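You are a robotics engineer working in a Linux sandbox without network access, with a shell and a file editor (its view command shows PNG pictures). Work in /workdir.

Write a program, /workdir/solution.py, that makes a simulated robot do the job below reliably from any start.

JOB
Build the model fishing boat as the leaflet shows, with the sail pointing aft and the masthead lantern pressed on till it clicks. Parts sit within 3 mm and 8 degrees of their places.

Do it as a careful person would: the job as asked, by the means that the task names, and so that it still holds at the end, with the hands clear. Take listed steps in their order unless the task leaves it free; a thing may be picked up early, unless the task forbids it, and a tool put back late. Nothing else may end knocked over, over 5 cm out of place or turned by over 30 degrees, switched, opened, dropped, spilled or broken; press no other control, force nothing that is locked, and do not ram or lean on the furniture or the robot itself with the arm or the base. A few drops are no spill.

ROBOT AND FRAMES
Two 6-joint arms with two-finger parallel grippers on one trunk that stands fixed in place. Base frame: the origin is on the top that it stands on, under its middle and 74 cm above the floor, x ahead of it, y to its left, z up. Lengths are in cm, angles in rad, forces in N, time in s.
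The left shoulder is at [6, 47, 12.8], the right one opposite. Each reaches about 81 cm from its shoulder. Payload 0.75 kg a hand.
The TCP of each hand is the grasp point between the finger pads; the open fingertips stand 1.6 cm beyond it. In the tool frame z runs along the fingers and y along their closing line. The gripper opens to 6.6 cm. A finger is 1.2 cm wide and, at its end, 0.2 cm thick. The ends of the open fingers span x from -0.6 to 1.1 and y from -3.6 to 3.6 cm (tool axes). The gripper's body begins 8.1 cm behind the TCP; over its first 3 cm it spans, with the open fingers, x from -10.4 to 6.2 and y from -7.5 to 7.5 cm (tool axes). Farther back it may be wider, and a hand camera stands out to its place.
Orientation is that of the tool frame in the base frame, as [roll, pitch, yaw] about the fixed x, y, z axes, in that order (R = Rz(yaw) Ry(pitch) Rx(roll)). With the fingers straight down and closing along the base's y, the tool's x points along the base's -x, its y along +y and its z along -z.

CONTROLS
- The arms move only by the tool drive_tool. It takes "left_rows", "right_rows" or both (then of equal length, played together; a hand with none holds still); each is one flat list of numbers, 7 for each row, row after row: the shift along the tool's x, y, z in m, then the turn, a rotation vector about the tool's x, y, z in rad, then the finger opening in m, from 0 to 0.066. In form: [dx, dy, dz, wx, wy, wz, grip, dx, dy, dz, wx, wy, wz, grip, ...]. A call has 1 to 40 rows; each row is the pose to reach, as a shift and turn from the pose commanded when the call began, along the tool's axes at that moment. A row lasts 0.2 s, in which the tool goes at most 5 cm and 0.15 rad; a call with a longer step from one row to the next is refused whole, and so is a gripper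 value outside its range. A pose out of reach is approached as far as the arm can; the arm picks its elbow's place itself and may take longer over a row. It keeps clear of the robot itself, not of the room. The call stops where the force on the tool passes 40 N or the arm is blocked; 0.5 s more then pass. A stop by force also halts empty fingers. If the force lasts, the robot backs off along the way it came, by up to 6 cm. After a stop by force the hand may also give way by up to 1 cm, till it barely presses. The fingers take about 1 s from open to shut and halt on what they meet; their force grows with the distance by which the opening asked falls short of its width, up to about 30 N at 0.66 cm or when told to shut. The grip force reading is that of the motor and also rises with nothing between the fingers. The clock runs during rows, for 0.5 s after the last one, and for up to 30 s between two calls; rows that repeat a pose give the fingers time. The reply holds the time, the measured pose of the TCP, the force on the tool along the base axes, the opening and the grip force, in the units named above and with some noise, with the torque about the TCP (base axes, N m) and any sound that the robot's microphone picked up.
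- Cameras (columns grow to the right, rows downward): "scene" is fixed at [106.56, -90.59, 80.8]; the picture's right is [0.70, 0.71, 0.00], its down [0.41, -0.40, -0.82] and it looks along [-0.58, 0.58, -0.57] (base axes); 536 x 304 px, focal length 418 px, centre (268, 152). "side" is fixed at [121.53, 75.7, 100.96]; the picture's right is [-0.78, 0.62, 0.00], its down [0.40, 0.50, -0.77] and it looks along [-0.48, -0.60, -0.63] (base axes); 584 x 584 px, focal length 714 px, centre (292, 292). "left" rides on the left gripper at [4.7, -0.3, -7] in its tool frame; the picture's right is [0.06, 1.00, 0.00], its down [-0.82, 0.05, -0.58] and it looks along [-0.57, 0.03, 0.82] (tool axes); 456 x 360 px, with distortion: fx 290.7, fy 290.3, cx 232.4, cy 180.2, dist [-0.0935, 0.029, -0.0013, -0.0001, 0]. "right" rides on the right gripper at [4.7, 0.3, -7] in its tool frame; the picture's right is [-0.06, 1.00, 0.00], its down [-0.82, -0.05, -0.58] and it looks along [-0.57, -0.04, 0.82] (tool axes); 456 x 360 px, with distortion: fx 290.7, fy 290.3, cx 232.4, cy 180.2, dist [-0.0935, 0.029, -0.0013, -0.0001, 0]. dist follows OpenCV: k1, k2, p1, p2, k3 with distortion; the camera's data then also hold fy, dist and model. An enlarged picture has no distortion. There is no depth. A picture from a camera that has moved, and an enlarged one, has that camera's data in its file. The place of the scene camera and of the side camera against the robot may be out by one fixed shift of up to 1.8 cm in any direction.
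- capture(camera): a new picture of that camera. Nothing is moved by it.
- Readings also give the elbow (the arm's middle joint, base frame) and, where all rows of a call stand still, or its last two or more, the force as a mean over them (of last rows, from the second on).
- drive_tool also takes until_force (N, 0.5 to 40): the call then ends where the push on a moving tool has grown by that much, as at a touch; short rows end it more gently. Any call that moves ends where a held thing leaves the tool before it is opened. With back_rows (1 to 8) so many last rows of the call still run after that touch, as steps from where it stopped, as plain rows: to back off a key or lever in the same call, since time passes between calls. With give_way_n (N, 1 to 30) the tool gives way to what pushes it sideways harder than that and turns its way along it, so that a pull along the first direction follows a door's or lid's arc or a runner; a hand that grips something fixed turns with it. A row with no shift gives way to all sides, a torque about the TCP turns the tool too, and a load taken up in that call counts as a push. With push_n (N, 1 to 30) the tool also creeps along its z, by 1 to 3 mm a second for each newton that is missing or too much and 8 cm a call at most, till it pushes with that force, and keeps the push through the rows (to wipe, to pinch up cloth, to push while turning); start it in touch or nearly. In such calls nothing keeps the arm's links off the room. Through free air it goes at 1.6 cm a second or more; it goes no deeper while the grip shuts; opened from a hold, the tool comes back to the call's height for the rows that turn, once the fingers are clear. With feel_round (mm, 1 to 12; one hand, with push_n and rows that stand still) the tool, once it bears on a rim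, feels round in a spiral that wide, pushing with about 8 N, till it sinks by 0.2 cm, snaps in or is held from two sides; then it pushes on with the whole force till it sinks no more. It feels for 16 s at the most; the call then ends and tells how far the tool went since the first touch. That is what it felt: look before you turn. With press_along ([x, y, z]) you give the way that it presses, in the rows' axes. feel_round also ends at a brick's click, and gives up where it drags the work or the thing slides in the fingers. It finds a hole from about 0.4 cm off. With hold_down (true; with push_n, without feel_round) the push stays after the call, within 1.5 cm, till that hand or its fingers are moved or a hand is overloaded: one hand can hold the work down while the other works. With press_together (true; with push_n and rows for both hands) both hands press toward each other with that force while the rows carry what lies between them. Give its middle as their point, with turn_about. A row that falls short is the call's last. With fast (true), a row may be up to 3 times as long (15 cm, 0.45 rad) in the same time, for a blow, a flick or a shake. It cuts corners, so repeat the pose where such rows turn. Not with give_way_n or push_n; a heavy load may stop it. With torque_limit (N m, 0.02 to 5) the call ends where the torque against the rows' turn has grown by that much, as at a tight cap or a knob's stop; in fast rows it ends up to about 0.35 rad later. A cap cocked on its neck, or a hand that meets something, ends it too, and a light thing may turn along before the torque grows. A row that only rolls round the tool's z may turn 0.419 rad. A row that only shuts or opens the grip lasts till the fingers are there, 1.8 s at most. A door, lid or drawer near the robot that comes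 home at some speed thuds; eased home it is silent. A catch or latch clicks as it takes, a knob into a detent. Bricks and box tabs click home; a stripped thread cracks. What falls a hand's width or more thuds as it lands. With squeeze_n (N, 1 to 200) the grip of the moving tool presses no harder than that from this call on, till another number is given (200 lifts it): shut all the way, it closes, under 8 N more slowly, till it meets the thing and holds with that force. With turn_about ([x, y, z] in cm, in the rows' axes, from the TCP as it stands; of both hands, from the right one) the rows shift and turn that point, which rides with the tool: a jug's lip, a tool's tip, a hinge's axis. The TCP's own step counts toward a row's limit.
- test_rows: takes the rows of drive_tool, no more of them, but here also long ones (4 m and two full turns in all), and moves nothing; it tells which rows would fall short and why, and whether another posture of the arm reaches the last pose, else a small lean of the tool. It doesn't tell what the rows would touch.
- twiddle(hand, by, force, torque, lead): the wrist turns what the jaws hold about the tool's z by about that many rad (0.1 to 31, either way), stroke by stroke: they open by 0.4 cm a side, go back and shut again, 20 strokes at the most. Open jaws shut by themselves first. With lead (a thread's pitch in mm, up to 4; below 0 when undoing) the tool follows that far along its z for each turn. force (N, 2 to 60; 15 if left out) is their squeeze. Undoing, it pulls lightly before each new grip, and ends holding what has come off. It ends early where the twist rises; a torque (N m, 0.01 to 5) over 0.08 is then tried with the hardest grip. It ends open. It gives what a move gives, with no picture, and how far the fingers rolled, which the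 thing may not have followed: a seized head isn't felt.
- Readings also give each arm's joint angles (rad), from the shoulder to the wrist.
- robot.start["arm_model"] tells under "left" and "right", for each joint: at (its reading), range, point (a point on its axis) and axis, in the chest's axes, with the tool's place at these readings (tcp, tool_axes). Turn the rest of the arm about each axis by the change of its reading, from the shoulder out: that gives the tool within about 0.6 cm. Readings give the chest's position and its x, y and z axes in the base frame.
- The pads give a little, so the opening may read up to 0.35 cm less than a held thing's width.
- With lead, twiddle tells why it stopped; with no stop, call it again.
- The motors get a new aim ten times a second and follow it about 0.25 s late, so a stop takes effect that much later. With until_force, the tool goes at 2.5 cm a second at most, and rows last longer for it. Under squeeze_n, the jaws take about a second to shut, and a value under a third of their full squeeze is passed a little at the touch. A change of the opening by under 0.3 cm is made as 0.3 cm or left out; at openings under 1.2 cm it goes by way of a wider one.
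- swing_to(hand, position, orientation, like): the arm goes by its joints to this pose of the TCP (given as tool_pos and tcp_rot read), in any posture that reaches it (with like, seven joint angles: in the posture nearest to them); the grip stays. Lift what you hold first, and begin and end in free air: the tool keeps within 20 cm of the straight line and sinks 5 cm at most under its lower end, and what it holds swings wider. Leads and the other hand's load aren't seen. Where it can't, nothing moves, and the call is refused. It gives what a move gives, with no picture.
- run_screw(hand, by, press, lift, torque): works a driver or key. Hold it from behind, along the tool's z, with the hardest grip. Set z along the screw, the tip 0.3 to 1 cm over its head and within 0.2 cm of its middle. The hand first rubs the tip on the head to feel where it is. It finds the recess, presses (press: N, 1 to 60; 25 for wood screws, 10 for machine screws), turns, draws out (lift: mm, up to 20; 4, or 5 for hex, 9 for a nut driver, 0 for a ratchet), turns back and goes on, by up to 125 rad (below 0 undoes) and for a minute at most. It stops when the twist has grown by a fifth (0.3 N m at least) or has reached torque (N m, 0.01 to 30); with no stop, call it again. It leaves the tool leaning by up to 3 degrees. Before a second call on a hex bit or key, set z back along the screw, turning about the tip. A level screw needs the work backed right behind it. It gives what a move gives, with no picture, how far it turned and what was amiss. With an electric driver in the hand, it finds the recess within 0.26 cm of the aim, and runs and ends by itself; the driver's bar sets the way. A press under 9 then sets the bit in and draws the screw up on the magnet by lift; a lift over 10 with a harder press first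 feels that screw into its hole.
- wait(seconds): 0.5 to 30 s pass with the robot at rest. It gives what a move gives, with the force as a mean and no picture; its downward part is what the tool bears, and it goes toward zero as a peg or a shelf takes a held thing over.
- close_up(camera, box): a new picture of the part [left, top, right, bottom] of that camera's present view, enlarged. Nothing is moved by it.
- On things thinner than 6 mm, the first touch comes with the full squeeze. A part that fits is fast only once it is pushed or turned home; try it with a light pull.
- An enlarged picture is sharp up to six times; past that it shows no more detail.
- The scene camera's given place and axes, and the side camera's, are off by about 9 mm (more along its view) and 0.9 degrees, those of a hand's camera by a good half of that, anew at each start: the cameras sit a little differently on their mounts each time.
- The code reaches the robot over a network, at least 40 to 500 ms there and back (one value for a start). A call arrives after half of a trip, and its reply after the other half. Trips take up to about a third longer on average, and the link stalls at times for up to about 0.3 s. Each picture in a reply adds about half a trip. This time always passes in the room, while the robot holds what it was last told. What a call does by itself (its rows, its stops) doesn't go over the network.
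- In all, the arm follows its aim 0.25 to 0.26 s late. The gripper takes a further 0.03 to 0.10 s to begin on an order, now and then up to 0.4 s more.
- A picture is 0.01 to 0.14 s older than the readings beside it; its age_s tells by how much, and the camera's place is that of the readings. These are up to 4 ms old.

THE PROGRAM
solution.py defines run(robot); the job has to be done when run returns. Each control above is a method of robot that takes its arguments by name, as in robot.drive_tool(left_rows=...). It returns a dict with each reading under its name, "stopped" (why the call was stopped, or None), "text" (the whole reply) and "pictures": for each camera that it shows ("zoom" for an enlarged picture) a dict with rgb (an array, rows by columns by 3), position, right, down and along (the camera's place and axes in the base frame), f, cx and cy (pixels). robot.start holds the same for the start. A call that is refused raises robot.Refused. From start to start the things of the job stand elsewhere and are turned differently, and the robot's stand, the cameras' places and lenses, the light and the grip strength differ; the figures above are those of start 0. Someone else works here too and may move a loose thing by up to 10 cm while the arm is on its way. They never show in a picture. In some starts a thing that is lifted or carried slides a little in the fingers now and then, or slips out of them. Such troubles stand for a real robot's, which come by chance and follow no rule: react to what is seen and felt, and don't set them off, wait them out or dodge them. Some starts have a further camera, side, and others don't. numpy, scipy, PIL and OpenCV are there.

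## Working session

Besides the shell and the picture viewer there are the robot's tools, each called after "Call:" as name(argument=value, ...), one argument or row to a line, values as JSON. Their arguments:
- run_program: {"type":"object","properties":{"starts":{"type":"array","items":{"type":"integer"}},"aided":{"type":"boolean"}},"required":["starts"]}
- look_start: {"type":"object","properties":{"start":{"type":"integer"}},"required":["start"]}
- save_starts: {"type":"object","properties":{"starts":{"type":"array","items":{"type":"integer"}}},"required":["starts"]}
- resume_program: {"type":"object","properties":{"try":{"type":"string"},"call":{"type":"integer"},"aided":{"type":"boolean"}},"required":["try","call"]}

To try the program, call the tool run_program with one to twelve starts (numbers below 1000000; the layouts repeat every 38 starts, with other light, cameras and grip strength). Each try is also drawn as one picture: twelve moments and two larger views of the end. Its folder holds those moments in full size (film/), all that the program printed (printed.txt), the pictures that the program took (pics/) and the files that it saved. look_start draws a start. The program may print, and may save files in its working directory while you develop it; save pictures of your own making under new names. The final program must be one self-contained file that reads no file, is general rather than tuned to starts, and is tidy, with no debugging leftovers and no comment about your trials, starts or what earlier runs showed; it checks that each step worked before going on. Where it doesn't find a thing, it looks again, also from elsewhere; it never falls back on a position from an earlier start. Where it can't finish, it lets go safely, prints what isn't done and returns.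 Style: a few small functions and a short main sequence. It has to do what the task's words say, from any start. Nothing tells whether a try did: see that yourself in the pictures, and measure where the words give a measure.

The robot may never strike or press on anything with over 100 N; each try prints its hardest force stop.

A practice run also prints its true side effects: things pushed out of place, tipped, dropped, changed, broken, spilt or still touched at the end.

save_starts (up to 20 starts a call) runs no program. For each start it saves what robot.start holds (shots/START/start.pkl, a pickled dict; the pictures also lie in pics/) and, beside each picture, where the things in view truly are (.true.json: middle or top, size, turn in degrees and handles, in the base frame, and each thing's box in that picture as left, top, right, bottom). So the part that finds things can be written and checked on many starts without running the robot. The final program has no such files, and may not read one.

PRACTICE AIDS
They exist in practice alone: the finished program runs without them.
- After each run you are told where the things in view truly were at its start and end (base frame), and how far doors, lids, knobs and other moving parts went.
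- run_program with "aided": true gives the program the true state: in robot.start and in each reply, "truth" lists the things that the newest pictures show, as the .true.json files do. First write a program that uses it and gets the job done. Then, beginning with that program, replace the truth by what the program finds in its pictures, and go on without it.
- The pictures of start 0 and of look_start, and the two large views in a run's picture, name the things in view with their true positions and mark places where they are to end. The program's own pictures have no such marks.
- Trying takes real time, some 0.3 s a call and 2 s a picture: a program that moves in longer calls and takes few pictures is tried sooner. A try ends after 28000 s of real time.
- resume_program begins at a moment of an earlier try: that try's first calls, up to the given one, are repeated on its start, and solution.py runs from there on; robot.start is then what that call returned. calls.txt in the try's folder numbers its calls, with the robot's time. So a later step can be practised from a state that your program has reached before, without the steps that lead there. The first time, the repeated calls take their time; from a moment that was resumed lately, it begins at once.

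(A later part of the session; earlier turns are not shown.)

```bash
cd /workdir && cat src/e_arm.py src/f_bench.py
```

```text
# ---------------------------------------------------------------- the arms

UPPER_ARM, FOREARM, WRIST, LIMB_RADIUS = 30.59, 30.0, 19.97, 3.0
JOINT_RANGE = np.array([(-2.9, -1.5, 0.33, -2.6, 0.12, -2.9), (2.9, 1.37, 2.8, 2.6, 2.1, 2.9)])
JOINT_STIFFNESS = np.array([4300, 26500, 22700, 7800, 3700, 1040])  # N cm / rad
FINGERTIPS = np.array([0.4, 0, 1.59])
OPEN = 6.6


class Trouble(Exception):
    """A step did not go as it should."""


def spin(axis, angles):
    T = np.tile(np.eye(4), np.shape(angles) + (1, 1))
    i, j = {"y": (2, 0), "z": (0, 1)}[axis]
    T[..., i, i] = T[..., j, j] = np.cos(angles)
    T[..., j, i], T[..., i, j] = np.sin(angles), -np.sin(angles)
    return T


def links(joints):
    """Elbow, wrist and tool poses from the shoulder. At all joints zero the arm points straight up."""
    q = np.moveaxis(joints, -1, 0)
    elbow = spin("z", q[0]) @ spin("y", q[1]) @ at(z=UPPER_ARM)
    wrist = elbow @ spin("y", q[2]) @ at(z=FOREARM)
    return elbow, wrist, wrist @ spin("z", q[3]) @ spin("y", q[4]) @ spin("z", q[5]) @ at(z=WRIST)


def joint_angles(tool):
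    """The inverse of links, elbow up. For a pose out of reach the arm is stretched out towards it."""
    x, y, z = np.moveaxis(tool[..., :3, 3] - WRIST * tool[..., :3, 2], -1, 0)
    bend = np.arccos(np.clip((x * x + y * y + z * z - UPPER_ARM ** 2 - FOREARM ** 2) / (2 * UPPER_ARM * FOREARM), -1, 0.985))
    waist = np.arctan2(y, x)
    lean = np.arctan2(np.hypot(x, y), z) - np.arctan2(FOREARM * np.sin(bend), UPPER_ARM + FOREARM * np.cos(bend))
    M = spin("y", -lean - bend) @ spin("z", -waist) @ tool
    return np.stack([waist, lean, bend, np.arctan2(M[..., 1, 2], M[..., 0, 2]), np.arccos(M[..., 2, 2].clip(-1, 1)),
                     np.arctan2(M[..., 2, 1], -M[..., 2, 0])], -1)


def pointing(tips, heading, pitch):
    """The tool pose with its fingertips at tips, pitched from straight down towards heading (degrees)."""
    return at(*tips, heading) @ spin("y", np.radians(180 - pitch)) @ pose(-FINGERTIPS)


class Arm:
    """One arm. It learns how its readings differ from the truth and how far each joint trails its aim."""

    ERRORS = np.array([0.9] * 3 + [0.012] * 3 + [0.015, 0.008, 0.012, 0.05, 0.05, 0.05] + [0.1] * 3 + [0.006] * 3)

    def __init__(self, robot, side):
        self.robot, self.side = robot, side
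        self.shoulder = pose(np.add(robot.start["arm_model"][side]["point"][1], robot.start["chest position"]))
        self.errors, self.sightings, self.remainder = np.zeros(18), [], np.eye(4)
        self.rising, self.trim, self.push, self.clicked = np.ones(6, int), np.zeros((2, 6)), 0.0, False
        self.hand, self.grip, self.opening = Body(side + " hand"), OPEN, None
        self.load, self.stopover, self.mishaps = None, None, []
        self.read(robot.start)
        self.aim = self.joints
        self.camera = Body(side, local=inv(self.reading) @ camera_pose(robot.start["pictures"][side]), parent=self.hand)
        self.pinch = Body("pinch", local=pose(FINGERTIPS), parent=self.hand)
        self.home = pointing(self.shoulder[:3, 3] * (1, 1.12, 1) + (26, 0, 12), 0, 10)

    def read(self, reply):
        self.reply = reply
        self.clicked |= any(sound in str(reply.get("heard")) for sound in ("click", "snap"))
        self.reading = pose(reply[self.side + "_tool_pos"], Rotation.from_euler("xyz", reply[self.side + "_tcp_rot"]).as_rotvec())
        self.joints = joint_angles(inv(self.shoulder) @ self.reading)
        self.hand.local = self.hand_at(self.joints)
        if reply[self.side + "_gripper_width"] != self.opening:
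            self.opening = reply[self.side + "_gripper_width"]
            self.hand.shape = hand_shape(self.opening)

    @property
    def held(self):
        """The pose of the load in the hand."""
        return self.pinch.local @ self.load.local

    @property
    def at_home(self):
        return norm(self.hand.place - self.home[:3, 3]) < 8

    def heading(self, place):
        return np.degrees(np.arctan2(*(place - self.shoulder[:3, 3])[1::-1]))

    def model(self, joints, errors):
        return self.shoulder @ pose(errors[:3], errors[3:6]) @ links(joints + errors[6:12])[2] @ pose(errors[12:15], errors[15:])

    def hand_at(self, joints):
        return self.model(joints, self.errors) @ self.remainder

    def joints_for(self, hand):
        base = self.shoulder @ pose(self.errors[:3], self.errors[3:6])
        return joint_angles(inv(base) @ hand @ inv(pose(self.errors[12:15], self.errors[15:]) @ self.remainder)) - self.errors[6:12]

    def strain(self, joints):
        """How awkward these joint positions are; infinite outside the joints' range."""
        inside = ((joints > JOINT_RANGE[0]) & (joints < JOINT_RANGE[1])).all(-1)
        _, _, bend, twist, wrist, roll = np.moveaxis(joints, -1, 0)
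        cost = 9 * (0.85 - bend).clip(0) ** 2 + 0.5 * twist ** 2 + 40 * (0.4 - wrist).clip(0) ** 2 + 0.1 * roll ** 2
        return np.where(inside, cost + sum(1.5 * (norm(joints - other, axis=-1) < 0.25) for other in self.mishaps), np.inf)

    def mishap(self, text, joints=None):
        """Trouble that makes the arm prefer other postures to this one, or to its present one."""
        self.mishaps.append(self.joints if joints is None else joints)
        return Trouble(text)

    def limbs(self, joints):
        """Points along the middle of the upper arm, which is cranked backwards, the elbow and the forearm."""
        elbow, wrist, _ = (self.shoulder @ pose(self.errors[:3], self.errors[3:6]) @ link for link in links(joints + self.errors[6:12]))
        upper = np.vstack([np.linspace((-1.8, 0, -21.5), (-5.8, 0, -1.2), 8), (0, 3, 0), (0, -3, 0)])
        return np.hstack([carried(elbow, upper), carried(wrist, np.linspace((0, 0, -FOREARM), (0, 0, 0), 11))])

    def learn(self, covariance):
        """Takes the hand's present pose, which was just fitted to pictures, as a measurement."""
        weight = np.linalg.cholesky(inv(covariance + np.diag([0.06] * 3 + [0.002] * 3) ** 2)).T
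        self.sightings = [s for s in self.sightings if norm(s[0] - self.joints) > 0.05] + [(self.joints, self.hand.pose, weight)]
        joints, seen, weights = map(np.array, zip(*self.sightings))

        def misfit(scaled):
            hands = self.model(joints, scaled * self.ERRORS)
            gaps = np.c_[(hands - seen)[:, :3, 3], Rotation.from_matrix((hands @ inv(seen))[:, :3, :3]).as_rotvec()]
            return np.r_[(weights @ gaps[:, :, None]).ravel(), scaled]

        self.errors = least_squares(misfit, self.errors / self.ERRORS, loss="soft_l1", f_scale=2, ftol=1e-3).x * self.ERRORS
        self.remainder = inv(self.model(self.joints, self.errors)) @ self.hand.pose

    def lags(self, joints):
        """How far each joint's aim has to lie beyond where it is to rest: when falling, and when rising."""
        out = norm(links(joints)[1][:2, 3]) - 50
        return np.array([(-2, -33 - 0.76 * out, -14, -2, -5, -2), (2, -5 - 0.22 * out, -3, 3, 1, 2)]) / 1000 + self.trim

    def lag(self, joints):
        return self.lags(joints)[self.rising, range(6)]

    def jacobian(self, joints, point):
        """Shift and turn of a point of the hand (rows) for each joint's turn (columns)."""
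        *moved, still = self.hand_at(joints + 0.001 * np.eye(7, 6)) @ pose(point)
        return np.array([difference(T, still) for T in moved]).T / 0.001

    def follow(self, path, push=None):
        """Drives through these joint positions, one to a row: in free air, or ending with a downward push (N)."""
        aims, farthest = [], self.joints
        for joints, self.push in zip(path, np.linspace(self.push, push or 0, len(path) + 1)[1:]):
            going = abs(joints - farthest) > 0.0025
            self.rising = np.where(going, joints > farthest, self.rising)
            farthest = np.where(going | ((joints > farthest) == self.rising), joints, farthest)
            aims.append(joints + self.lag(joints) - (self.push and self.push * self.jacobian(joints, FINGERTIPS)[2] / JOINT_STIFFNESS))
        for first in range(0, len(aims), 40):
            self.drive(aims[first:first + 40])
        if push is None:
            self.trim[self.rising, range(6)] += 0.3 * (np.ptp(path, axis=0) > 0.006) * (path[-1] - self.joints).clip(-0.015, 0.015)

    def drive(self, aims):
        """Sends these aims for the joints. The wrist quivers meanwhile, since the arm ignores very small steps."""
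        quiver = np.resize([0, 0.014], len(aims))[::-1, None] * np.eye(6)[5]
        steps = inv(links(self.aim)[2]) @ links(aims + quiver)[2]
        rows = [float(value) for step in steps for value in (*step[:3, 3] / 100, *turn_of(step), self.grip / 100)]
        self.read(self.robot.drive_tool(**{self.side + "_rows": rows}))
        self.aim = aims[-1]
        if self.reply["stopped"] or "hand out of reach" in self.reply["text"]:
            self.aim, self.push = self.joints, 0.0
            raise self.mishap((self.reply["stopped"] or "the arm is at the end of its range").split(";")[0].split(": ")[-1])

    def shift(self, gap, point, rows=3, push=0):
        """Moves a point of the hand a little, leaving the sticky shoulder alone, and pushes down by so much more (N)."""
        weights, jacobian = 1 / np.array([0.01, 0.01, 0.02, 0.01, 0.01, 0.005]), self.jacobian(self.joints, point)
        effect = weights[:, None] * jacobian
        ease = np.array([0.001, 1e-5, 0.01, 0.01, 0.01, 0.02])
        step = np.linalg.solve(effect.T @ effect + np.diag(ease ** -2), effect.T @ (weights * gap))
        step -= push * jacobian[2] / JOINT_STIFFNESS
        self.push += push
        self.drive(self.aim + step * np.minimum(np.arange(1, rows + 1) / (rows - 2), 1)[:, None])

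    def creep(self, hand, point, tolerance):
        """Edges a point of the hand to where this pose has it, going by the readings."""
        for tries in range(8):
            gap = difference(hand @ pose(point), self.hand.pose @ pose(point))
            note("   creep", gap * UNITS)
            if norm(gap[:2]) < tolerance and abs(gap[2]) < 0.13 and abs(gap[5]) < tolerance / 4:
                return
            if tries > 3 and norm(gap[:3]) > 0.5:
                raise self.mishap(f"something is in the way of the {self.side} hand")
            self.shift(0.6 * gap.clip(-0.6, 0.6), point)

    def glide(self, waypoints, speed=3.0):
        """Joint positions from here through the waypoints, at most speed cm apart, easing in and out."""
        waypoints = np.array([self.joints, *waypoints])
        changes = abs(np.diff(waypoints, axis=0))
        along = np.r_[0, np.cumsum(np.maximum(norm(changes * (75, 75, 45, 0, 0, 0), axis=1), 28 * changes.sum(1)) + 1e-6)]
        rows = int(np.ceil(along[-1] / speed)) + 3
        pace = np.minimum(np.minimum(np.arange(1, rows + 1) / 2, np.arange(rows, 0, -1) ** 1.5 / 8), 1)
        return np.array([np.interp(np.cumsum(pace) / pace.sum() * along[-1], along, column) for column in waypoints.T]).T

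    def move(self, hand, speed=1.0, push=None):
        """Takes the hand to this pose in a straight line."""
        step = difference(hand, self.hand.pose)
        line = [pose(self.hand.place + k * step[:3], k * step[3:]) @ pose(-self.hand.place) @ self.hand.pose for k in np.linspace(0, 1, 7)[1:]]
        waypoints = self.joints_for(np.array(line))
        if abs(np.diff([self.joints, *waypoints], axis=0)).max() > 0.5:
            raise self.mishap(f"the {self.side} wrist would have to flip over")
        path = self.glide(waypoints, speed)
        self.follow([*path, path[-1]], push)

        self.grip = min(opening, OPEN)
        self.drive([self.aim] * 2)

    def swing_home(self):
        """Goes home in a way that leaves no doubt about the arm's aim."""
        self.read(self.robot.swing_to(hand=self.side, position=self.home[:3, 3].tolist(), like=[0, 0, 0, 1.5, 0, 1.5, 0],
                                      orientation=Rotation.from_matrix(self.home[:3, :3]).as_euler("xyz").tolist()))
        self.aim, self.push = joint_angles(inv(self.shoulder) @ self.home), 0.0


# ---------------------------------------------------------------- what is on the table

HULL_MOVES = 5
CONVINCING, PLAUSIBLE = 0.22, 0.13


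def level(shift, turn):
    """Slack of a body that slides on a level top."""
    return [shift, shift, 0, 0, 0, turn]


def loose(shift, turn):
    return [shift] * 3 + [turn] * 3


class Bench:
    """The robot, its cameras and all that is known about the things in front of it."""

    def __init__(self, robot):
        self.robot = robot
        self.arms = [Arm(robot, side) for side in ("right", "left")]
        self.cameras = [Body(name, local=camera_pose(picture)) for name, picture in robot.start["pictures"].items()
                        if name in ("scene", "side")]
        self.table = Body("table", Shape(block(80, 140, -3, 0, TABLE, 30, outlined=False)), at())
        self.hull, self.leaflet = Body("hull", hull_shape()), Body("leaflet", leaflet_shape())
        self.trays = [Body("tray", tray_shape()) for _ in self.arms]
        self.holders = {"foremast": Body("round holder", Shape(rod(1.505, 0, 1.42, WOOD, bevel=0.08))),
                        "sail": Body("square holder", Shape(block(2.66, 2.66, 0, 1.75, WOOD)))}
        self.parts = {part.name: part for part in kit()}
        self.hull_moves_left, self.hemmed_in, self.dice = HULL_MOVES, [], np.random.default_rng(0)
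        self.earlier = [View(robot.start["pictures"][camera.name], camera) for camera in self.cameras]

    def things(self, *but):
        """Everything on the table whose place is known."""
        everything = [self.hull, self.leaflet, *self.trays, *self.holders.values(), *self.parts.values()]
        return [body for body in everything if body.local is not None and body not in but]

    def bodies(self, *but):
        return self.things(*but) + [body for body in (self.table, *(arm.hand for arm in self.arms)) if body not in but]

    def loose_parts(self):
        return [part for part in self.parts.values() if part.local is not None and not part.parent]

    def carrier(self, part):
        return self.parts.get(part.carrier, self.hull)

    def seat(self, part):
        carrier = self.carrier(part)
        return (carrier.pose if carrier.parent or carrier is self.hull else self.seat(carrier)) @ part.seat

    def offset(self, part):
        """The pose of a part as seen from its seat."""
        return inv(self.seat(part)) @ part.pose

    def seated(self, part):
        """Whether a part is down on its peg or in its socket, which leave it no play sideways."""
        if part.local is None:
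            return False
        gap, period = self.offset(part), part.period or 1
        turn = max(tilt_of(gap), abs((yaw_of(gap) + period / 2) % period - period / 2))
        return abs(gap[2, 3]) < 0.26 and norm(gap[:2, 3]) < 0.45 and turn < 7

    def awaits_click(self, part):
        return part.clicks and not any(arm.clicked for arm in self.arms)

    def done(self, part):
        return part.parent is self.carrier(part) and self.seated(part) and not self.awaits_click(part)

    def laden_arm(self):
        return next((arm for arm in self.arms if arm.load), None)

    def nearest_arms(self, place):
        return sorted(self.arms, key=lambda arm: norm(place - arm.shoulder[:3, 3]))

    def heights(self, places, *but):
        """The height of whatever is on top at each of these places."""
        above = np.array([40, 0, 900.0])
        return above[2] + cast(self.things(*but) + [self.table], above, places)[:, 0] * unit(places - above)[:, 2]

    def relief(self, step, *but):
        """A grid of points that lie on top of whatever is on the table."""
        grid = np.stack(np.meshgrid(np.arange(14, 69.5, step), np.arange(-66, 66.5, step), 0.0, indexing="ij"), -1)[:, :, 0]
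        grid[..., 2] = [self.heights(row, *but) for row in grid]
        return grid

    def view(self, camera, point=None, radius=None):
        """A new picture, enlarged about a point if one is given; None if the camera cannot see that point."""
        if point is None:
            return View(self.robot.capture(camera=camera.name)["pictures"][camera.name], camera)
        whole = View(self.robot.start["pictures"][camera.name], camera)
        half = max(radius * whole.scale(point), whole.size[1] / 12)
        box = np.clip(whole.project(point) + [[-half], [half]], 0, whole.size)
        if (box[1] - box[0]).min() < 0.7 * half:
            return None
        return View(self.robot.close_up(camera=camera.name, box=box.ravel().tolist())["pictures"]["zoom"], camera)

    def overviews(self):
        return [self.view(camera) for camera in self.cameras]

    def close_ups(self, point, radius):
        return [view for view in (self.view(camera, point, radius) for camera in self.cameras) if view]

    def others(self, body):
        return [other for other in self.things(body) if other not in self.trays and body not in other.chain()]

    def locate(self, body, views, guesses, reach, step):
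        """The likeliest pose of a body within a level shift of one of the guesses, with its score."""
        return scan(views, body, self.others(body), guesses, reach, step)[0] if views else (0.0, None)


def find_furnishings(bench):
    """Finds hull, trays and leaflet, and makes the fixed cameras agree about them."""
    views = bench.overviews()
    given = [camera.local for camera in bench.cameras]
    hulls = [bench.locate(bench.hull, [view], [at(48, 0, 0, yaw) for yaw in range(0, 360, 8)], 26, 0.8) for view in views]
    score, bench.hull.local = best_of(hulls)
    if score < 0.35:
        raise Trouble("the hull is not to be seen")
    for view in views:
        search(view, [bench.hull], bench.bodies(), {view.camera: loose(1.5, 0.01)}, 9 * view.scale(bench.hull.place))

    def agree(spread):
        slack = {camera: loose(1.5, 0.012) for camera in bench.cameras} | {body: level(3, 0.1) for body in bench.things()}
        return Fit(views, bench.things(), bench.bodies(), slack, spread, given + [body.local for body in bench.things()])

    agree(0.8)
    for body, x, y, yaws in ((bench.trays[0], 50, -32, range(0, 180, 6)), (bench.trays[1], 50, 32, range(0, 180, 6)),
                             (bench.leaflet, 20, 0, range(50, 135, 4))):
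        score, body.local = bench.locate(body, views, [at(x, y, 0, yaw) for yaw in yaws], 22, 1.0)
        note(body.name, round(score, 2))
        if score < 0.25:
            raise Trouble(f"a {body.name} is not to be seen")
    agree(1.0)
    tiles = {body: bench.close_ups(body.place + (0, 0, 3), 16) for body in (*bench.trays, bench.hull)}
    views = sum(tiles.values(), [])
    note("agree", agree(0.3).support())
    return tiles


def find_again(bench, body):
    """Finds the hull or a tray again, near where it was."""
    before = at(*body.place[:2], 0, yaw_of(body.pose))
    views = bench.close_ups(body.middle, 26)
    body.local = bench.locate(body, views, [before @ at(yaw=yaw) for yaw in range(-36, 37, 4)], 14, 0.5)[1]
    support = Fit(views, [body], bench.bodies(), {body: level(1, 0.05)}, 0.7).support()
    note(body.name, "found", support, body.place[:2], yaw_of(body.pose))
    if support < 0.55:
        body.local = before
        raise Trouble(f"the {body.name} is not to be seen")
    if norm(body.place - before[:3, 3]) > 3:
        bench.hull_moves_left = HULL_MOVES


def grounded(part, turn):
    """The pose of a part that is turned like this and rests on the origin."""
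    corners = apply(turn, part.shape.corners)
    return pose(-corners.min(0) - np.ptp(corners, axis=0) * (0.5, 0.5, 0)) @ turn


def rests(part):
    """The ways a part can rest on a level top: upright, lying with its top towards x, upside down."""
    turns = [spin("y", np.pi / 2) @ at(yaw=yaw) for yaw in range(0, part.period or 1, 90)] + [spin("y", np.pi)]
    sizes = np.ptp(carried(np.array(turns), part.shape.corners), axis=1)
    return [grounded(part, turn) for turn in [at()] + [turn for turn, size in zip(turns, sizes) if size[2] < 2.9 * size.min()]]


def lift_out(bench, body):
    """Lifts a body that is sunk into the table or a tray, and returns by how much."""
    corners = apply(body.pose, body.shape.corners)
    on_tray = np.any([(abs(apply(inv(tray.pose), corners)[:, :2]) < (9.6, 12.6)).all(1) for tray in bench.trays], 0)
    depth = max(0, *(TRAY_Z * on_tray - corners[:, 2]))
    body.local = at(z=depth) @ body.local
    return depth


def match(bench, body, views, guess, slack=(0.5, 0.5, 0.05, 0.03, 0.03, 0.2), measure=Fit.support):
    """Fits a body to the views from a guess. Returns how well it fits, and its pose."""
    body.local, bodies = guess, bench.bodies(body) + [body]
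    fit = Fit(views, [body], bodies, {body: slack}, 0.3)
    if lift_out(bench, body) > 0.2:
        fit = Fit(views, [body], bodies, {body: level(0.5, 0.1)}, 0.3)
    return measure(fit), body.local


def distinct(part, found, count):
    """The first few poses among these finds that are not much alike."""
    kept = []
    for _, T in found:
        if len(kept) < count and all(norm((T @ part.alike - other)[:, :3] / (1, 1, 1, 4), axis=(1, 2)).min() > 0.6 for other in kept):
            kept.append(T)
    return kept


def flips(shape):
    """No turn, and the half turns that leave much the same outline."""
    centres = pose(shape.middle), pose(shape.centres[shape.radii.argmax()])
    return [at()] + [centre @ pose(turn=np.pi * axis) @ inv(centre) for centre in centres for axis in np.eye(3)]


def tumble(bench, part, views, place):
    """How convincing the best match of a part near a place is, in whatever way it lies or leans, and its pose."""
    def scanned(guesses, reach):
        return scan(views, part, bench.others(part), guesses, reach, np.clip(part.shape.radius / 10, 0.18, 0.3), len(views))

    dice, middle = bench.dice, pose(part.shape.middle)
    floors = np.percentile(bench.heights(place + dice.normal(size=(40, 3)) * (2, 2, 0), part), (10, 50, 85), method="nearest")
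    turns = [at(yaw=yaw) @ rest for rest in rests(part) for yaw in range(0, 360 if abs(rest[2, 2]) < 0.5 else part.period or 1, 10)]
    turns += [grounded(part, pose(turn=turn)) for turn in Rotation.random(100 + part.period, dice).as_rotvec()]
    found = scanned([at(*place[:2], floor) @ turn for floor in set(floors.round(1)) for turn in turns], part.shape.radius + 2)
    for spread in (0.2, 0.12, 0.06):
        leaders = distinct(part, found, 8)
        found = scanned(leaders + [at(z=2.5 * spread * dice.normal()) @ leader @ middle @ pose(turn=spread * dice.normal(size=3)) @ inv(middle)
                                   for leader in leaders * 14], 1.2)
    fits = [match(bench, part, views, guess, loose(0.4, 0.2)) for guess in distinct(part, found, 6)]
    note("   tumble", part.name, place, np.array([scanned([g], 0)[0][0] * s * s for s, g in fits]), np.array([s for s, _ in fits]), np.array([tilt_of(g) for _, g in fits]))
    merit, best = best_of((scanned([guess], 0)[0][0] * support ** 2, guess) for support, guess in fits)
    fits = [match(bench, part, views, best @ flip, loose(0.2, 0.1), Fit.evidence) for flip in flips(part.shape)]
    return merit, best_of((scanned([guess], 0)[0][0] * evidence * (1 - tilt_of(guess) / 2500), guess) for evidence, guess in fits)[1]


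def seek(bench, body, period, views, place, rest):
    """How convincing the best match of a body resting near a place is, and its pose."""
    if not views:
        return 0.0, None
    period = period if abs(rest[2, 2]) > 0.9 else 360
    guesses = [at(*place, yaw) @ rest for yaw in range(0, period or 1, 10)]
    score, guess = bench.locate(body, views, guesses, 14, 0.3 if period else 0.18)
    support, found = match(bench, body, views, guess)
    note("   seek", body.name, place, tilt_of(rest), score, support, found[:3, 3])
    return score * support ** 2, found


def best_of(entries):
    return max(entries, key=lambda entry: entry[0])


def find_parts(bench, tiles):
    """Finds the parts on the trays, large ones first, so that small ones are not taken for pieces of them."""
    for part in sorted(bench.parts.values(), key=lambda part: -part.shape.radius):
        holder = bench.holders.get(part.name)
        body = Body(part.name, Shape(part.shape.recipe + holder.shape.recipe)) if holder else part
        merit, found = best_of(seek(bench, body, part.period, tiles[tray], tray.place + (0, 0, TRAY_Z), at()) for tray in bench.trays)
        part.local = at(*found[:2, 3], TRAY_Z, yaw_of(found)) if merit > PLAUSIBLE else None
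        if holder:
            holder.local = part.local
    slack = {camera: loose(0.5, 0.005) for camera in bench.cameras} | {body: resting(bench, body, 0.1) for body in bench.things()}
    Fit(sum(tiles.values(), []), bench.things(), bench.bodies(), slack, 0.15)


def resting(bench, body, shift):
    """Slack of a thing that stands on something. Masts may lean."""
    lean = 0.02 if body.name in bench.holders else 0.002
    return [shift, shift, 0.005, lean, lean, shift / 5] if body.name in bench.parts else level(shift, shift / 10)
```

```bash
cd /workdir && cat src/g_plan.py src/h_look.py
```

```text
# ---------------------------------------------------------------- choosing grasps and ways

HOPELESS = 14
HATCH = at(2.4)
PITCHES = (20, 12, 28, 4, 35, 41, 47, 55, 65, 78, 90, 105, 120, 135, -10, -30, -45, -60, -90, -135)


@functools.cache
def hand_points(opening):
    """Points all over the gripper and its camera."""
    points = [(5.2 + x, y, z - 7.8) for x, y, z in itertools.product((-1.2, 0, 1.2), repeat=3)]
    for corners in hand_shape(opening).solids:
        gap = 1.0 if corners[:, 2].max() > 0 else 1.8
        counts = [int(norm(corners[k] - corners[0]) / gap) + 2 for k in (1, 3, 4)]
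        for level in np.linspace(corners[:4], corners[4:], counts[2]):
            points += [p for a, b in np.linspace(level[[0, 1]], level[[3, 2]], counts[1]) for p in np.linspace(a, b, counts[0])]
    return np.array(points)


def room(clouds, obstacles, enough):
    """For each cloud of points, how far it stays from the obstacles, counted up to enough."""
    gaps = np.full(len(clouds), float(enough))
    low, high = clouds.min((0, 1)), clouds.max((0, 1))
    for body in obstacles:
        middle, within = body.middle, body.shape.radius + enough
        if norm(middle - middle.clip(low, high)) < within:
            cloud, point = np.nonzero(norm(clouds - middle, axis=2) < within)
            np.minimum.at(gaps, cloud, body.shape.distance(apply(inv(body.pose), clouds[cloud, point]), enough))
    return gaps


def hand_room(hands, opening, obstacles, enough, sparse=1):
    """For each hand pose, how far the hand stays from the obstacles and their thin tips, counted up to enough."""
    opening, tips = round(opening, 1), carried(inv(hands), np.vstack([apply(body.pose, body.shape.tips) for body in obstacles]))
    return np.minimum(room(carried(hands, hand_points(opening)[::sparse]), obstacles, enough),
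                      room(tips, [Body("hand", hand_shape(opening), at())], enough))


def clearance(arm, joints, opening, obstacles, load=None, enough=2.5, sparse=1):
    """For each joint position, how far the arm and its load stay from the obstacles, counted up to enough."""
    hands = arm.hand_at(joints)
    gaps = np.minimum(hand_room(hands, opening, obstacles, enough, sparse),
                      room(arm.limbs(joints), obstacles, enough + LIMB_RADIUS) - LIMB_RADIUS)
    return np.minimum(gaps, room(carried(hands @ arm.held, load.shape.samples), obstacles, enough)) if load else gaps


def slant(pitch):
    """How awkward it is to work with the fingers at this pitch."""
    return ((pitch - 15) / 25) ** 2


def easiest(arm, hands, rise, opening, obstacles, limit=HOPELESS, margin=0.15):
    """Of these hand poses, the one that the arm comes down on best from rise cm above: its cost, and it or None."""
    hands = np.array(hands)
    joints = arm.joints_for(np.array([at(z=z) for z in np.linspace(0, rise, 2 + int(rise / 2))]) @ hands[:, None])
    costs, best = arm.strain(joints).max(1) + slant(np.degrees(np.arccos(-hands[:, 2, 2].clip(-1, 1)))) / 2, (limit, None)
    for k in np.argsort(costs):
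        if costs[k] >= best[0]:
            break
        gap = clearance(arm, joints[k], opening, obstacles, enough=1.5).min()
        if gap > margin and costs[k] + 2 * (1.5 - gap) ** 2 < best[0]:
            best = costs[k] + 2 * (1.5 - gap) ** 2, hands[k]
    return best


def travel(bench, arm, hand, margin=2.0, lift=0):
    """Takes the hand up by lift or more, and on to this pose by the lowest way that keeps clear of everything."""
    start, goal = arm.joints, arm.joints_for(hand)
    obstacles = bench.bodies(arm.hand, arm.load)
    opening = arm.opening if arm.load else max(arm.opening, arm.grip)
    ends = clearance(arm, np.array([start, goal]), opening, obstacles, arm.load, margin)
    ways = []
    for rises in sorted(np.maximum(list(itertools.product((0, 3, 7, 12, 18, 25), repeat=2)), (lift, 0)), key=sum):
        up, down = (arm.joints_for(np.array([at(z=z) @ end for z in (rise / 3, 2 * rise / 3, rise)])).clip(*JOINT_RANGE)
                    for rise, end in zip(rises, (arm.hand.pose, hand)))
        way = [*up, *down[::-1], goal]
        joints = arm.glide(way, 4.0)
        places = arm.hand_at(joints)[:, :3, 3]
        needed = np.minimum(ends[0] + 0.25 * norm(places - arm.hand.place, axis=1), ends[1] + 0.25 * norm(places - hand[:3, 3], axis=1))
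        gaps = clearance(arm, joints, opening, obstacles, arm.load, margin)
        if lift or gaps.min() > min(*ends, 0.4 * margin) - 0.35:
            ways.append(((needed.clip(None, margin) - gaps).max(), way))
            if ways[-1][0] < 0.3:
                break
    if not ways:
        raise arm.mishap(f"there is no clear way for the {arm.side} arm", goal)
    arm.remainder = np.eye(4) if norm(hand[:3, 3] - arm.hand.place) > 8 else arm.remainder
    arm.follow(arm.glide(min(ways, key=lambda entry: entry[0])[1], 3.5))


def make_way(bench, arm=None):
    """Sends all arms home but this one."""
    for other in bench.arms:
        if other is not arm and not other.at_home:
            travel(bench, other, other.home)


def jaw_width(width):
    return min(width + 2.2, OPEN)


def grasps(part, upright):
    """Ways to grip a part: a cost, the hand's pose on the part and the width. There are more for one that lies."""
    sides = [(yaw, width) for k, width in enumerate(part.widths) for yaw in range(90 * k, part.period or 1, 180)]
    if part.name == "sail":
        sides = [(yaw, part.widths[0]) for yaw in range(0, 360, 15)]
    for pitch, height, (yaw, width) in itertools.product(PITCHES, part.heights, sides):
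        low = part.shape.top - height > 6
        if not (upright and low):
            grasp = pointing((0, 0, height), yaw, pitch) @ at(z=0.3 * np.sin(np.radians(pitch)) ** 4)
            yield 1.5 * (width > OPEN - 1) + 2 * low, grasp, width
    if not upright and part.shape.top < OPEN - 1:
        for yaw, roll in itertools.product(range(0, part.period or 1, 15), (90, -90)):
            yield 3, at(z=part.shape.top / 2, yaw=yaw) @ spin("y", np.pi / 2) @ at(z=0.3, yaw=roll) @ pose(-FINGERTIPS), part.shape.top


def plan(bench, arm, part, source, goal, rise):
    """The best grasp to take a part from one pose to another: the hand's pose, the same on the part, the width; or None."""
    obstacles, best, limit = bench.bodies(*(other.hand for other in bench.arms), part), None, HOPELESS
    for cost, grasp, width in grasps(part, tilt_of(source) < 45):
        putting, put = easiest(arm, [goal @ turn @ grasp for turn in part.alike], rise, jaw_width(width), obstacles, limit - cost)
        if put is not None:
            cost += putting
            taking, take = easiest(arm, [source @ turn @ grasp for turn in part.alike], 4, jaw_width(width), obstacles, limit - cost)
            if take is not None:
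                best, limit = (take, inv(goal) @ put, width), cost + taking
    note("  plan", arm.side, limit)
    return best


def stopovers(bench, arm, part):
    """Free poses in which an arm might set a part down to grip it anew, upright ones first."""
    grid = bench.relief(1, part)
    flat = (cv2.morphologyEx(grid[..., 2].copy(), cv2.MORPH_GRADIENT, np.ones((5, 5)), borderValue=9) < 0.2) & (grid[..., 2] < 1)
    spots, space = grid[flat], cv2.distanceTransform(np.uint8(flat), cv2.DIST_L2, 3)[flat].clip(0, 7)
    ranges = norm((spots - arm.shoulder[:3, 3])[:, :2], axis=1)
    for rest, swing, out in itertools.product(rests(part)[part.name in bench.holders:], (180, 0, 135, 225, 90, 270), (34, 46)):
        for spot in spots[np.argsort(abs(ranges - out) - space - 12 * spots[:, 2] + 0.1 * abs(spots[:, 1] - 0.7 * arm.shoulder[1, 3]))[:200]]:
            goal = at(*spot, arm.heading(spot) + swing) @ rest
            cells = np.round(apply(goal, part.shape.samples) - grid[0, 0])[:, :2].clip(0, np.subtract(flat.shape, 1))
            if flat[*np.int32(cells).T].all():
                yield goal
                break


def transfers(bench, part):
    """Ways to get a part on its way, the most useful first: what to move, the arm, its plan or None, and the goal."""
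    def to_seat(arm, source):
        return plan(bench, arm, part, source, seat, part.travel + 2)

    arms, seat, detours = bench.nearest_arms(part.place), bench.seat(part), []
    yield from ((part, arm, to_seat(arm, part.pose), None) for arm in arms)
    if part.name == "sail" and tilt_of(part.pose) > 45:
        for arm, abeam in itertools.product(arms, (seat @ at(yaw=90), seat @ at(yaw=-90))):
            yield part, arm, plan(bench, arm, part, part.pose, abeam, part.travel + 2), abeam
    for arm in (arm for arm in arms if plan(bench, arm, part, part.pose, part.pose, 4)):
        for goal in stopovers(bench, arm, part):
            way = plan(bench, arm, part, part.pose, goal, 2)
            if way and any(to_seat(other, goal) for other in arms):
                yield part, arm, way, goal
            elif norm(goal[:3, 3] - part.place) > 5:
                detours.append((part, arm, way, goal))
    yield from (detours[k] for k in bench.dice.permutation(len(detours)))
    for other in sorted(bench.loose_parts(), key=lambda other: norm(other.middle - part.middle) - other.shape.radius):
        if other is not part and other.name not in bench.holders and room(apply(part.pose, part.shape.samples)[None], [other], 3) < 3:
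            goals = (goal for goal in stopovers(bench, arms[0], other) if norm(goal[:3, 3] - part.place) > 10)
            yield from ((other, arms[0], plan(bench, arms[0], other, other.pose, goal, 2), goal) for goal in goals)


def awkwardness(bench, part, hulls):
    """For each hull pose, a quick estimate of how hard the part's arm finds it to reach the part's seat."""
    arm, pitches = bench.nearest_arms(part.place)[0], np.arange(10, 55, 7)
    seat = part.seat if part.carrier == "hull" else bench.carrier(part).seat @ part.seat
    places = carried(hulls @ seat, np.array([(0, 0, part.heights[0])]))[:, 0]
    facing = spin("z", np.arctan2(*(places - arm.shoulder[:3, 3]).T[1::-1]))
    facing[:, :3, 3] = places
    joints = np.vstack([arm.joints_for(facing @ pointing((0, 0, 0), 0, pitch)) for pitch in pitches])
    costs = arm.strain(joints) + (LIMB_RADIUS + 2 - room(arm.limbs(joints), [bench.leaflet], LIMB_RADIUS + 2)) ** 2
    return (costs.reshape(len(pitches), -1).T + slant(pitches)).min(1)


def crowding(bench, hulls, others, enough):
    """For each hull pose, a cost for coming nearer than enough to other things."""
    stand, _, sides = bench.hull.shape.solids[:3]
    rim = np.vstack([*np.linspace(stand[:4], np.roll(stand[:4], 1, 0), 4, endpoint=False), sides[20:]])
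    return np.concatenate([(enough - room(carried(some, rim), others, enough)) ** 2 for some in np.array_split(hulls, 60)])


def berth_costs(bench, hulls):
    """For each hull pose, how hard it makes the remaining work. The bow has to point to the tray with its parts."""
    bow = np.sign(sum(part.seat[0, 3] * part.place[1] for part in bench.things() if part.name in ("funnel", "capstan", "foremast")))
    yaws, costs = np.degrees(np.arctan2(bow * hulls[:, 1, 0], hulls[:, 0, 0])), np.full(len(hulls), np.inf)
    across = (abs(yaws - 84) < 21) & (abs(hulls[:, 1, 3]) < 9)
    costs[across] = sum(awkwardness(bench, part, hulls[across]) ** 2 for part in bench.loose_parts())
    return costs + 0.1 * (abs(yaws - 82) - 12).clip(0) + crowding(bench, hulls, bench.hemmed_in, 8)


def hull_grips(bench):
    """The ways to grip the hatch frame that the parts on the hull leave room for: arm, grasp and width."""
    boat = [body for body in bench.things() if bench.hull in body.chain()]
    for heading, pitch in itertools.product((0, 90, 180, 270), (12, 20, 28, 35, 42, 50, 58)):
        grasp, width = HATCH @ pointing((0, 0, DECK_Z + 0.15 + pitch / 150), heading, pitch), 3.45 if heading % 180 else 4.45
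        if hand_room(bench.hull.pose @ grasp[None], jaw_width(width), boat, 1) > 0.05:
            yield from ((arm, grasp, width) for arm in bench.arms)


def drag_costs(bench, arm, hands):
    """How awkward it is for the arm to drag the hull with the hand at each of these poses."""
    joints = arm.joints_for(hands)
    costs = arm.strain(joints)
    tall = [body for body in bench.things() if bench.hull not in body.chain() and body.shape.top > DECK_Z]
    gaps, reached = np.zeros(len(hands)), costs < 3
    if reached.any():
        gaps[reached] = clearance(arm, joints[reached], OPEN, tall, sparse=7)
    return np.where(gaps > 0.7, costs + costs ** 2 + 0.3 * (2.5 - gaps) ** 2, np.inf)


def hull_move(bench):
    """The next drag of the hull on the cheapest way to a good berth: route, arm, grasp and width; None if it stands well.

    The cost that remains is worked out for each grip on a grid of the hull's places and headings."""
    (x, y), yaw = apply(bench.hull.pose @ HATCH, (0, 0, 0))[:2], yaw_of(bench.hull.pose)
    grid = np.stack(np.meshgrid(x % 2 + np.arange(28, 72, 2), y % 2 + np.arange(-30, 30, 2), yaw + np.arange(-180, 180, 10), indexing="ij"), -1)
    hulls = np.array([at(x, y, 0, yaw) for x, y, yaw in grid.reshape(-1, 3)]) @ inv(HATCH)
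    cell = np.unravel_index(norm(grid - (x, y, yaw), axis=-1).argmin(), grid.shape[:3])
    crowd = crowding(bench, hulls, [body for body in bench.things() if bench.hull not in body.chain()], 2.5).reshape(grid.shape[:3])
    free, grips = crowd < max(3, crowd[cell] + 0.01), list(hull_grips(bench))
    berths, tolls = np.full(crowd.shape, np.inf), np.full((len(grips), *crowd.shape), np.inf)
    berths[free] = berth_costs(bench, hulls[free.ravel()]) + 4 * crowd[free]
    for toll, (arm, grasp, width) in zip(tolls, grips):
        toll[free] = 0.02 * (width - 3 + slant(180 - tilt_of(grasp)) + 2 * drag_costs(bench, arm, hulls[free.ravel()] @ grasp) + crowd[free])
    holding, resting = tolls + berths, berths
    for _ in range(40):
        holding = tolls + np.minimum(resting, minimum_filter(holding, (1, 3, 3, 3), mode="nearest"))
        resting = np.minimum(berths, 0.8 + (holding + 3 * tolls).min(0, initial=np.inf))
    note("berth", berths[cell], resting[cell], berths.min())
    if resting[cell] == berths[cell]:
        return None
    k, way = (holding + 3 * tolls)[:, *cell].argmin(), [grid[cell]]
    while holding[k][cell] < tolls[k][cell] + resting[cell]:
        near = itertools.product(*(range(max(i - 1, 0), min(i + 2, n)) for i, n in zip(cell, crowd.shape)))
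        cell = min(near, key=lambda other: holding[k][other])
        way.append(grid[cell])
    way = [way[0], *np.add(way[1:], way[:-1]) / 2, way[-1]]
    return np.array([at(x, y, 0, yaw) for x, y, yaw in way]) @ inv(HATCH), *grips[k]


# ---------------------------------------------------------------- looking with the hand cameras

def look_over(bench, arm, place, swing=0, pitch=20):
    """Takes a hand camera to where it looks down on a place. False if the arm cannot get there."""
    heading, back = arm.heading(place) + swing, (22 - place[2]) * np.tan(np.radians(pitch + 20))
    stations = [pointing(apply(at(*place[:2], 0, heading), (-back - more, 0, 22)), heading, pitch) for more in (0, 3, 6, 9, 12, 15, -5, -10, -15)]
    joints = arm.joints_for(np.array(stations))
    usable = (arm.strain(joints) < 2) & (clearance(arm, joints, OPEN, bench.bodies(arm.hand), enough=5) > 4)
    if usable.any():
        make_way(bench, arm)
        arm.grip = OPEN
        travel(bench, arm, stations[usable.argmax()], margin=4)
    return usable.any()


def find_mount(arm, view):
    """Finds how a hand camera sits, from the fingers in its view. False if they are not made out."""
    given, fits = arm.camera.local, []
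    for depth in np.linspace(-1.5, 1.5, 5):
        arm.camera.local = given @ at(z=depth)
        search(view, [arm.hand], [arm.hand], {arm.camera: loose(0.6, 0.002)}, 60)
        fits.append((Fit([view], [arm.hand], [arm.hand], {arm.camera: loose(0.6, 0.006)}, 0.4, [given]).support(), arm.camera.local))
    support, arm.camera.local = best_of(fits + [(0.72, given)])
    note("fingers", support, (arm.camera.local - given)[:3, 3])
    return arm.camera.local is not given


def calibrate(bench, arm):
    """Finds where the hand truly is in a few postures."""
    tray = bench.trays[bench.arms.index(arm)]
    for body, swing, pitch in ((tray, 0, 5), (tray, 50, 20), (tray, -50, 20), (bench.hull, 15, 25), (tray, 25, 30), (tray, -25, 10)):
        if len(arm.sightings) >= 4 or not look_over(bench, arm, body.middle, swing, pitch):
            continue
        view = bench.view(arm.camera)
        if arm.sightings or find_mount(arm, view):
            expected, slack = arm.hand.pose, {arm.hand: loose(1.0, 0.06)}
            search(view, bench.things(), bench.bodies(), slack, 50, np.arange(-6, 7, 2))
            fit = Fit([view], bench.things(), bench.bodies(), slack, 0.6, [expected])
            note("cal", fit.support(), difference(arm.hand.pose, expected))
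            if fit.support() > 0.6:
                arm.learn(fit.covariance[arm.hand])
            else:
                arm.hand.local = expected
    if len(arm.sightings) < 2:
        raise Trouble(f"the {arm.side} hand's camera does not make out the table")


def survey(bench):
    """Finds everything on the table and calibrates both arms."""
    for arm in bench.arms:
        arm.swing_home()
    for body in bench.things():
        body.local = None
    find_parts(bench, find_furnishings(bench))
    for arm in bench.arms:
        calibrate(bench, arm)


def look(bench, arm, thing, slack, spread=0.25, fixed=True):
    """Measures the hand, a thing and its neighbours in new pictures."""
    views = [bench.view(arm.camera)] + (bench.close_ups(thing.middle, thing.shape.radius + 2) if fixed else [])
    near = [body for body in bench.things(bench.leaflet) if norm(body.middle - thing.middle) < body.shape.radius + 10]
    slacks = {body: resting(bench, body, 0.05 if body is bench.hull else 0.02) for body in near if body is not thing}
    slacks |= {view.camera: loose(0.02, 0) for view in views[1:]}
    slacks |= {arm.hand: loose(0.2, 0.005), arm.pinch if thing is arm.load else thing: slack}
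    before = {body: body.local for body in slacks}
    fit = Fit(views, bench.things(bench.leaflet) + [arm.hand], bench.bodies(), slacks, spread)
    note("  look", thing.name, fit.support(thing), fit.support(bench.hull), fit.support(), "hand", *[x for b in list(slacks)[-2:] for x in (difference(b.local, before[b]) * UNITS, "thing")][:3])
    missing = bench.hull if fit.refutes(bench.hull, 150) else thing if fit.support(thing) < 0.5 else None
    if missing:
        for body in slacks:
            body.local = before[body]
        raise Trouble(f"the {missing.name} is not seen where it should be")
    arm.learn(fit.covariance[arm.hand])


def suspects(bench, part, overviews):
    """Places where whole views of the table show something new in a part's colours, the likeliest first."""
    grid, evidence = bench.relief(0.5, part), 0
    for view in overviews:
        view.compare(bench.earlier, view)
        pixels = np.float32(view.project(grid + (0, 0, min(part.shape.radius / 2, 1.3))))
        for alike in resemblance(view, view.rgb, part, bench.others(part)).values():
            evidence += cv2.remap(view.changed * alike, pixels, None, cv2.INTER_LINEAR) / (300 + np.sum(view.changed * alike))
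    evidence = cv2.GaussianBlur(evidence * (grid[..., 2] < 14), (0, 0), 0.7 * part.shape.radius + 0.5)
    peaks = evidence == maximum_filter(evidence, int(3 * part.shape.radius) + 7)
    note("suspects", 300 * np.sort(evidence[peaks])[::-1][:4])
    return grid[peaks][np.argsort(-evidence[peaks])[:4]]


def examine(bench, part, place, overviews=()):
    """Looks closely for a part near a place, with a hand camera too if need be: how convincing the find is, and its pose."""
    make_way(bench)
    arm, radius = bench.nearest_arms(place)[0], 1.5 * part.shape.radius + 3.5
    views = bench.close_ups(place + (0, 0, 1), radius)
    for view, overview in itertools.product(views, overviews):
        if view.camera is overview.camera:
            view.compare(bench.earlier, overview)
    found = tumble(bench, part, views, place) if len(views) > 1 else (0.0, None)
    if found[0] < CONVINCING and look_over(bench, arm, place, pitch=10):
        views += filter(None, [bench.view(arm.camera, place + (0, 0, 1), radius)])
        found = tumble(bench, part, views, place) if views else found
    return found


def sweep(bench, part, by_hand):
    """The places where something looks most like a part, in enlarged views of the whole table."""
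    places = [tray.place + (0, 0, TRAY_Z) for tray in bench.trays] + [bench.hull.place + (0, 0, DECK_Z)]
    finds = []
    for place in places + [np.array([x, y, 0.0]) for y in range(-50, 51, 25) for x in (32, 56)]:
        arm = bench.nearest_arms(place)[0]
        cameras = [arm.camera] if by_hand and look_over(bench, arm, place, pitch=10) else bench.cameras
        views = list(filter(None, (bench.view(camera, place, 18) for camera in cameras)))
        finds.append(best_of(seek(bench, part, part.period, views, place, rest) for rest in rests(part)))
    return [apply(found, part.shape.middle) for merit, found in sorted(finds, key=lambda find: -find[0])[:4] if merit]


def vacant(bench, part, where):
    """Whether a part could be at this pose without being inside another thing."""
    others = [body for body in bench.others(part) if body not in (bench.carrier(part), *bench.holders.values())]
    return room(apply(where, part.shape.centres)[None], others, 1)[0] > 0


def sightings(bench, part, last):
    """Ever wider searches for a part that was last at this pose; each gives how convincing its find is, and the pose."""
    finds = []
    for guess in [last] * (last is not None) + [bench.seat(part)]:
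        support, found = match(bench, part, bench.close_ups(apply(guess, part.shape.middle), part.shape.radius + 2), guess)
        finds.append((CONVINCING * (support / 0.66) ** 2, found))
        yield finds[-1]
    overviews = bench.overviews()
    for place in suspects(bench, part, overviews):
        finds.append(examine(bench, part, place, overviews))
        yield finds[-1]
    for by_hand in (False, True):
        make_way(bench)
        for place in sweep(bench, part, by_hand):
            finds.append(examine(bench, part, place))
            yield finds[-1]
        yield best_of((merit and merit * CONVINCING / PLAUSIBLE * vacant(bench, part, found), found) for merit, found in finds)


def find_part(bench, part):
    """Finds a part again, wherever and however it has come to rest."""
    last, part.parent = None if part.local is None else part.pose, None
    part.local = None
    make_way(bench)
    for merit, found in sightings(bench, part, last):
        note(" sighting", part.name, merit, *([] if found is None else [found[:3, 3], tilt_of(found)]))
        part.local = found if merit > CONVINCING else None
        if part.local is not None:
            return part.ride_on(bench.carrier(part) if bench.seated(part) else None)
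    raise Trouble(f"the {part.name} is not to be found")


def inspect(bench):
    """Measures the boat with the arms away. A part that does not show in its place counts as loose again."""
    make_way(bench)
    parts = [part for part in bench.parts.values() if bench.hull in part.chain()]
    slack = {bench.hull: level(0.3, 0.02)} | {part: loose(0.05, 0.02) for part in parts}
    views = [view for x in (-8, 7) for view in bench.close_ups(apply(bench.hull.pose, (x, 0, 12)), 11)]
    fit = Fit(views, list(slack), bench.bodies(), slack, 0.25)
    note("inspect", np.array([fit.support(part) for part in parts]), np.array([bench.offset(part)[2, 3] for part in parts]))
    for part in parts:
        if fit.refutes(part, support=0.38):
            part.ride_on(None)


def take_stock(bench):
    """Finds again the trays and the loose parts that no longer show where they were."""
    make_way(bench)
    views = [view for body in (*bench.trays, bench.hull) for view in bench.close_ups(body.place + (0, 0, 3), 16)]
    shown = bench.trays + bench.loose_parts()
    fit = Fit(views, shown, bench.bodies(), {body: level(0.02, 0.002) for body in shown}, 0.1)
    note("stock", np.array([fit.support(body) for body in shown]))
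    for body in shown:
        if fit.refutes(body, 25):
            with contextlib.suppress(Trouble):
                (find_again if body in bench.trays else find_part)(bench, body)
```

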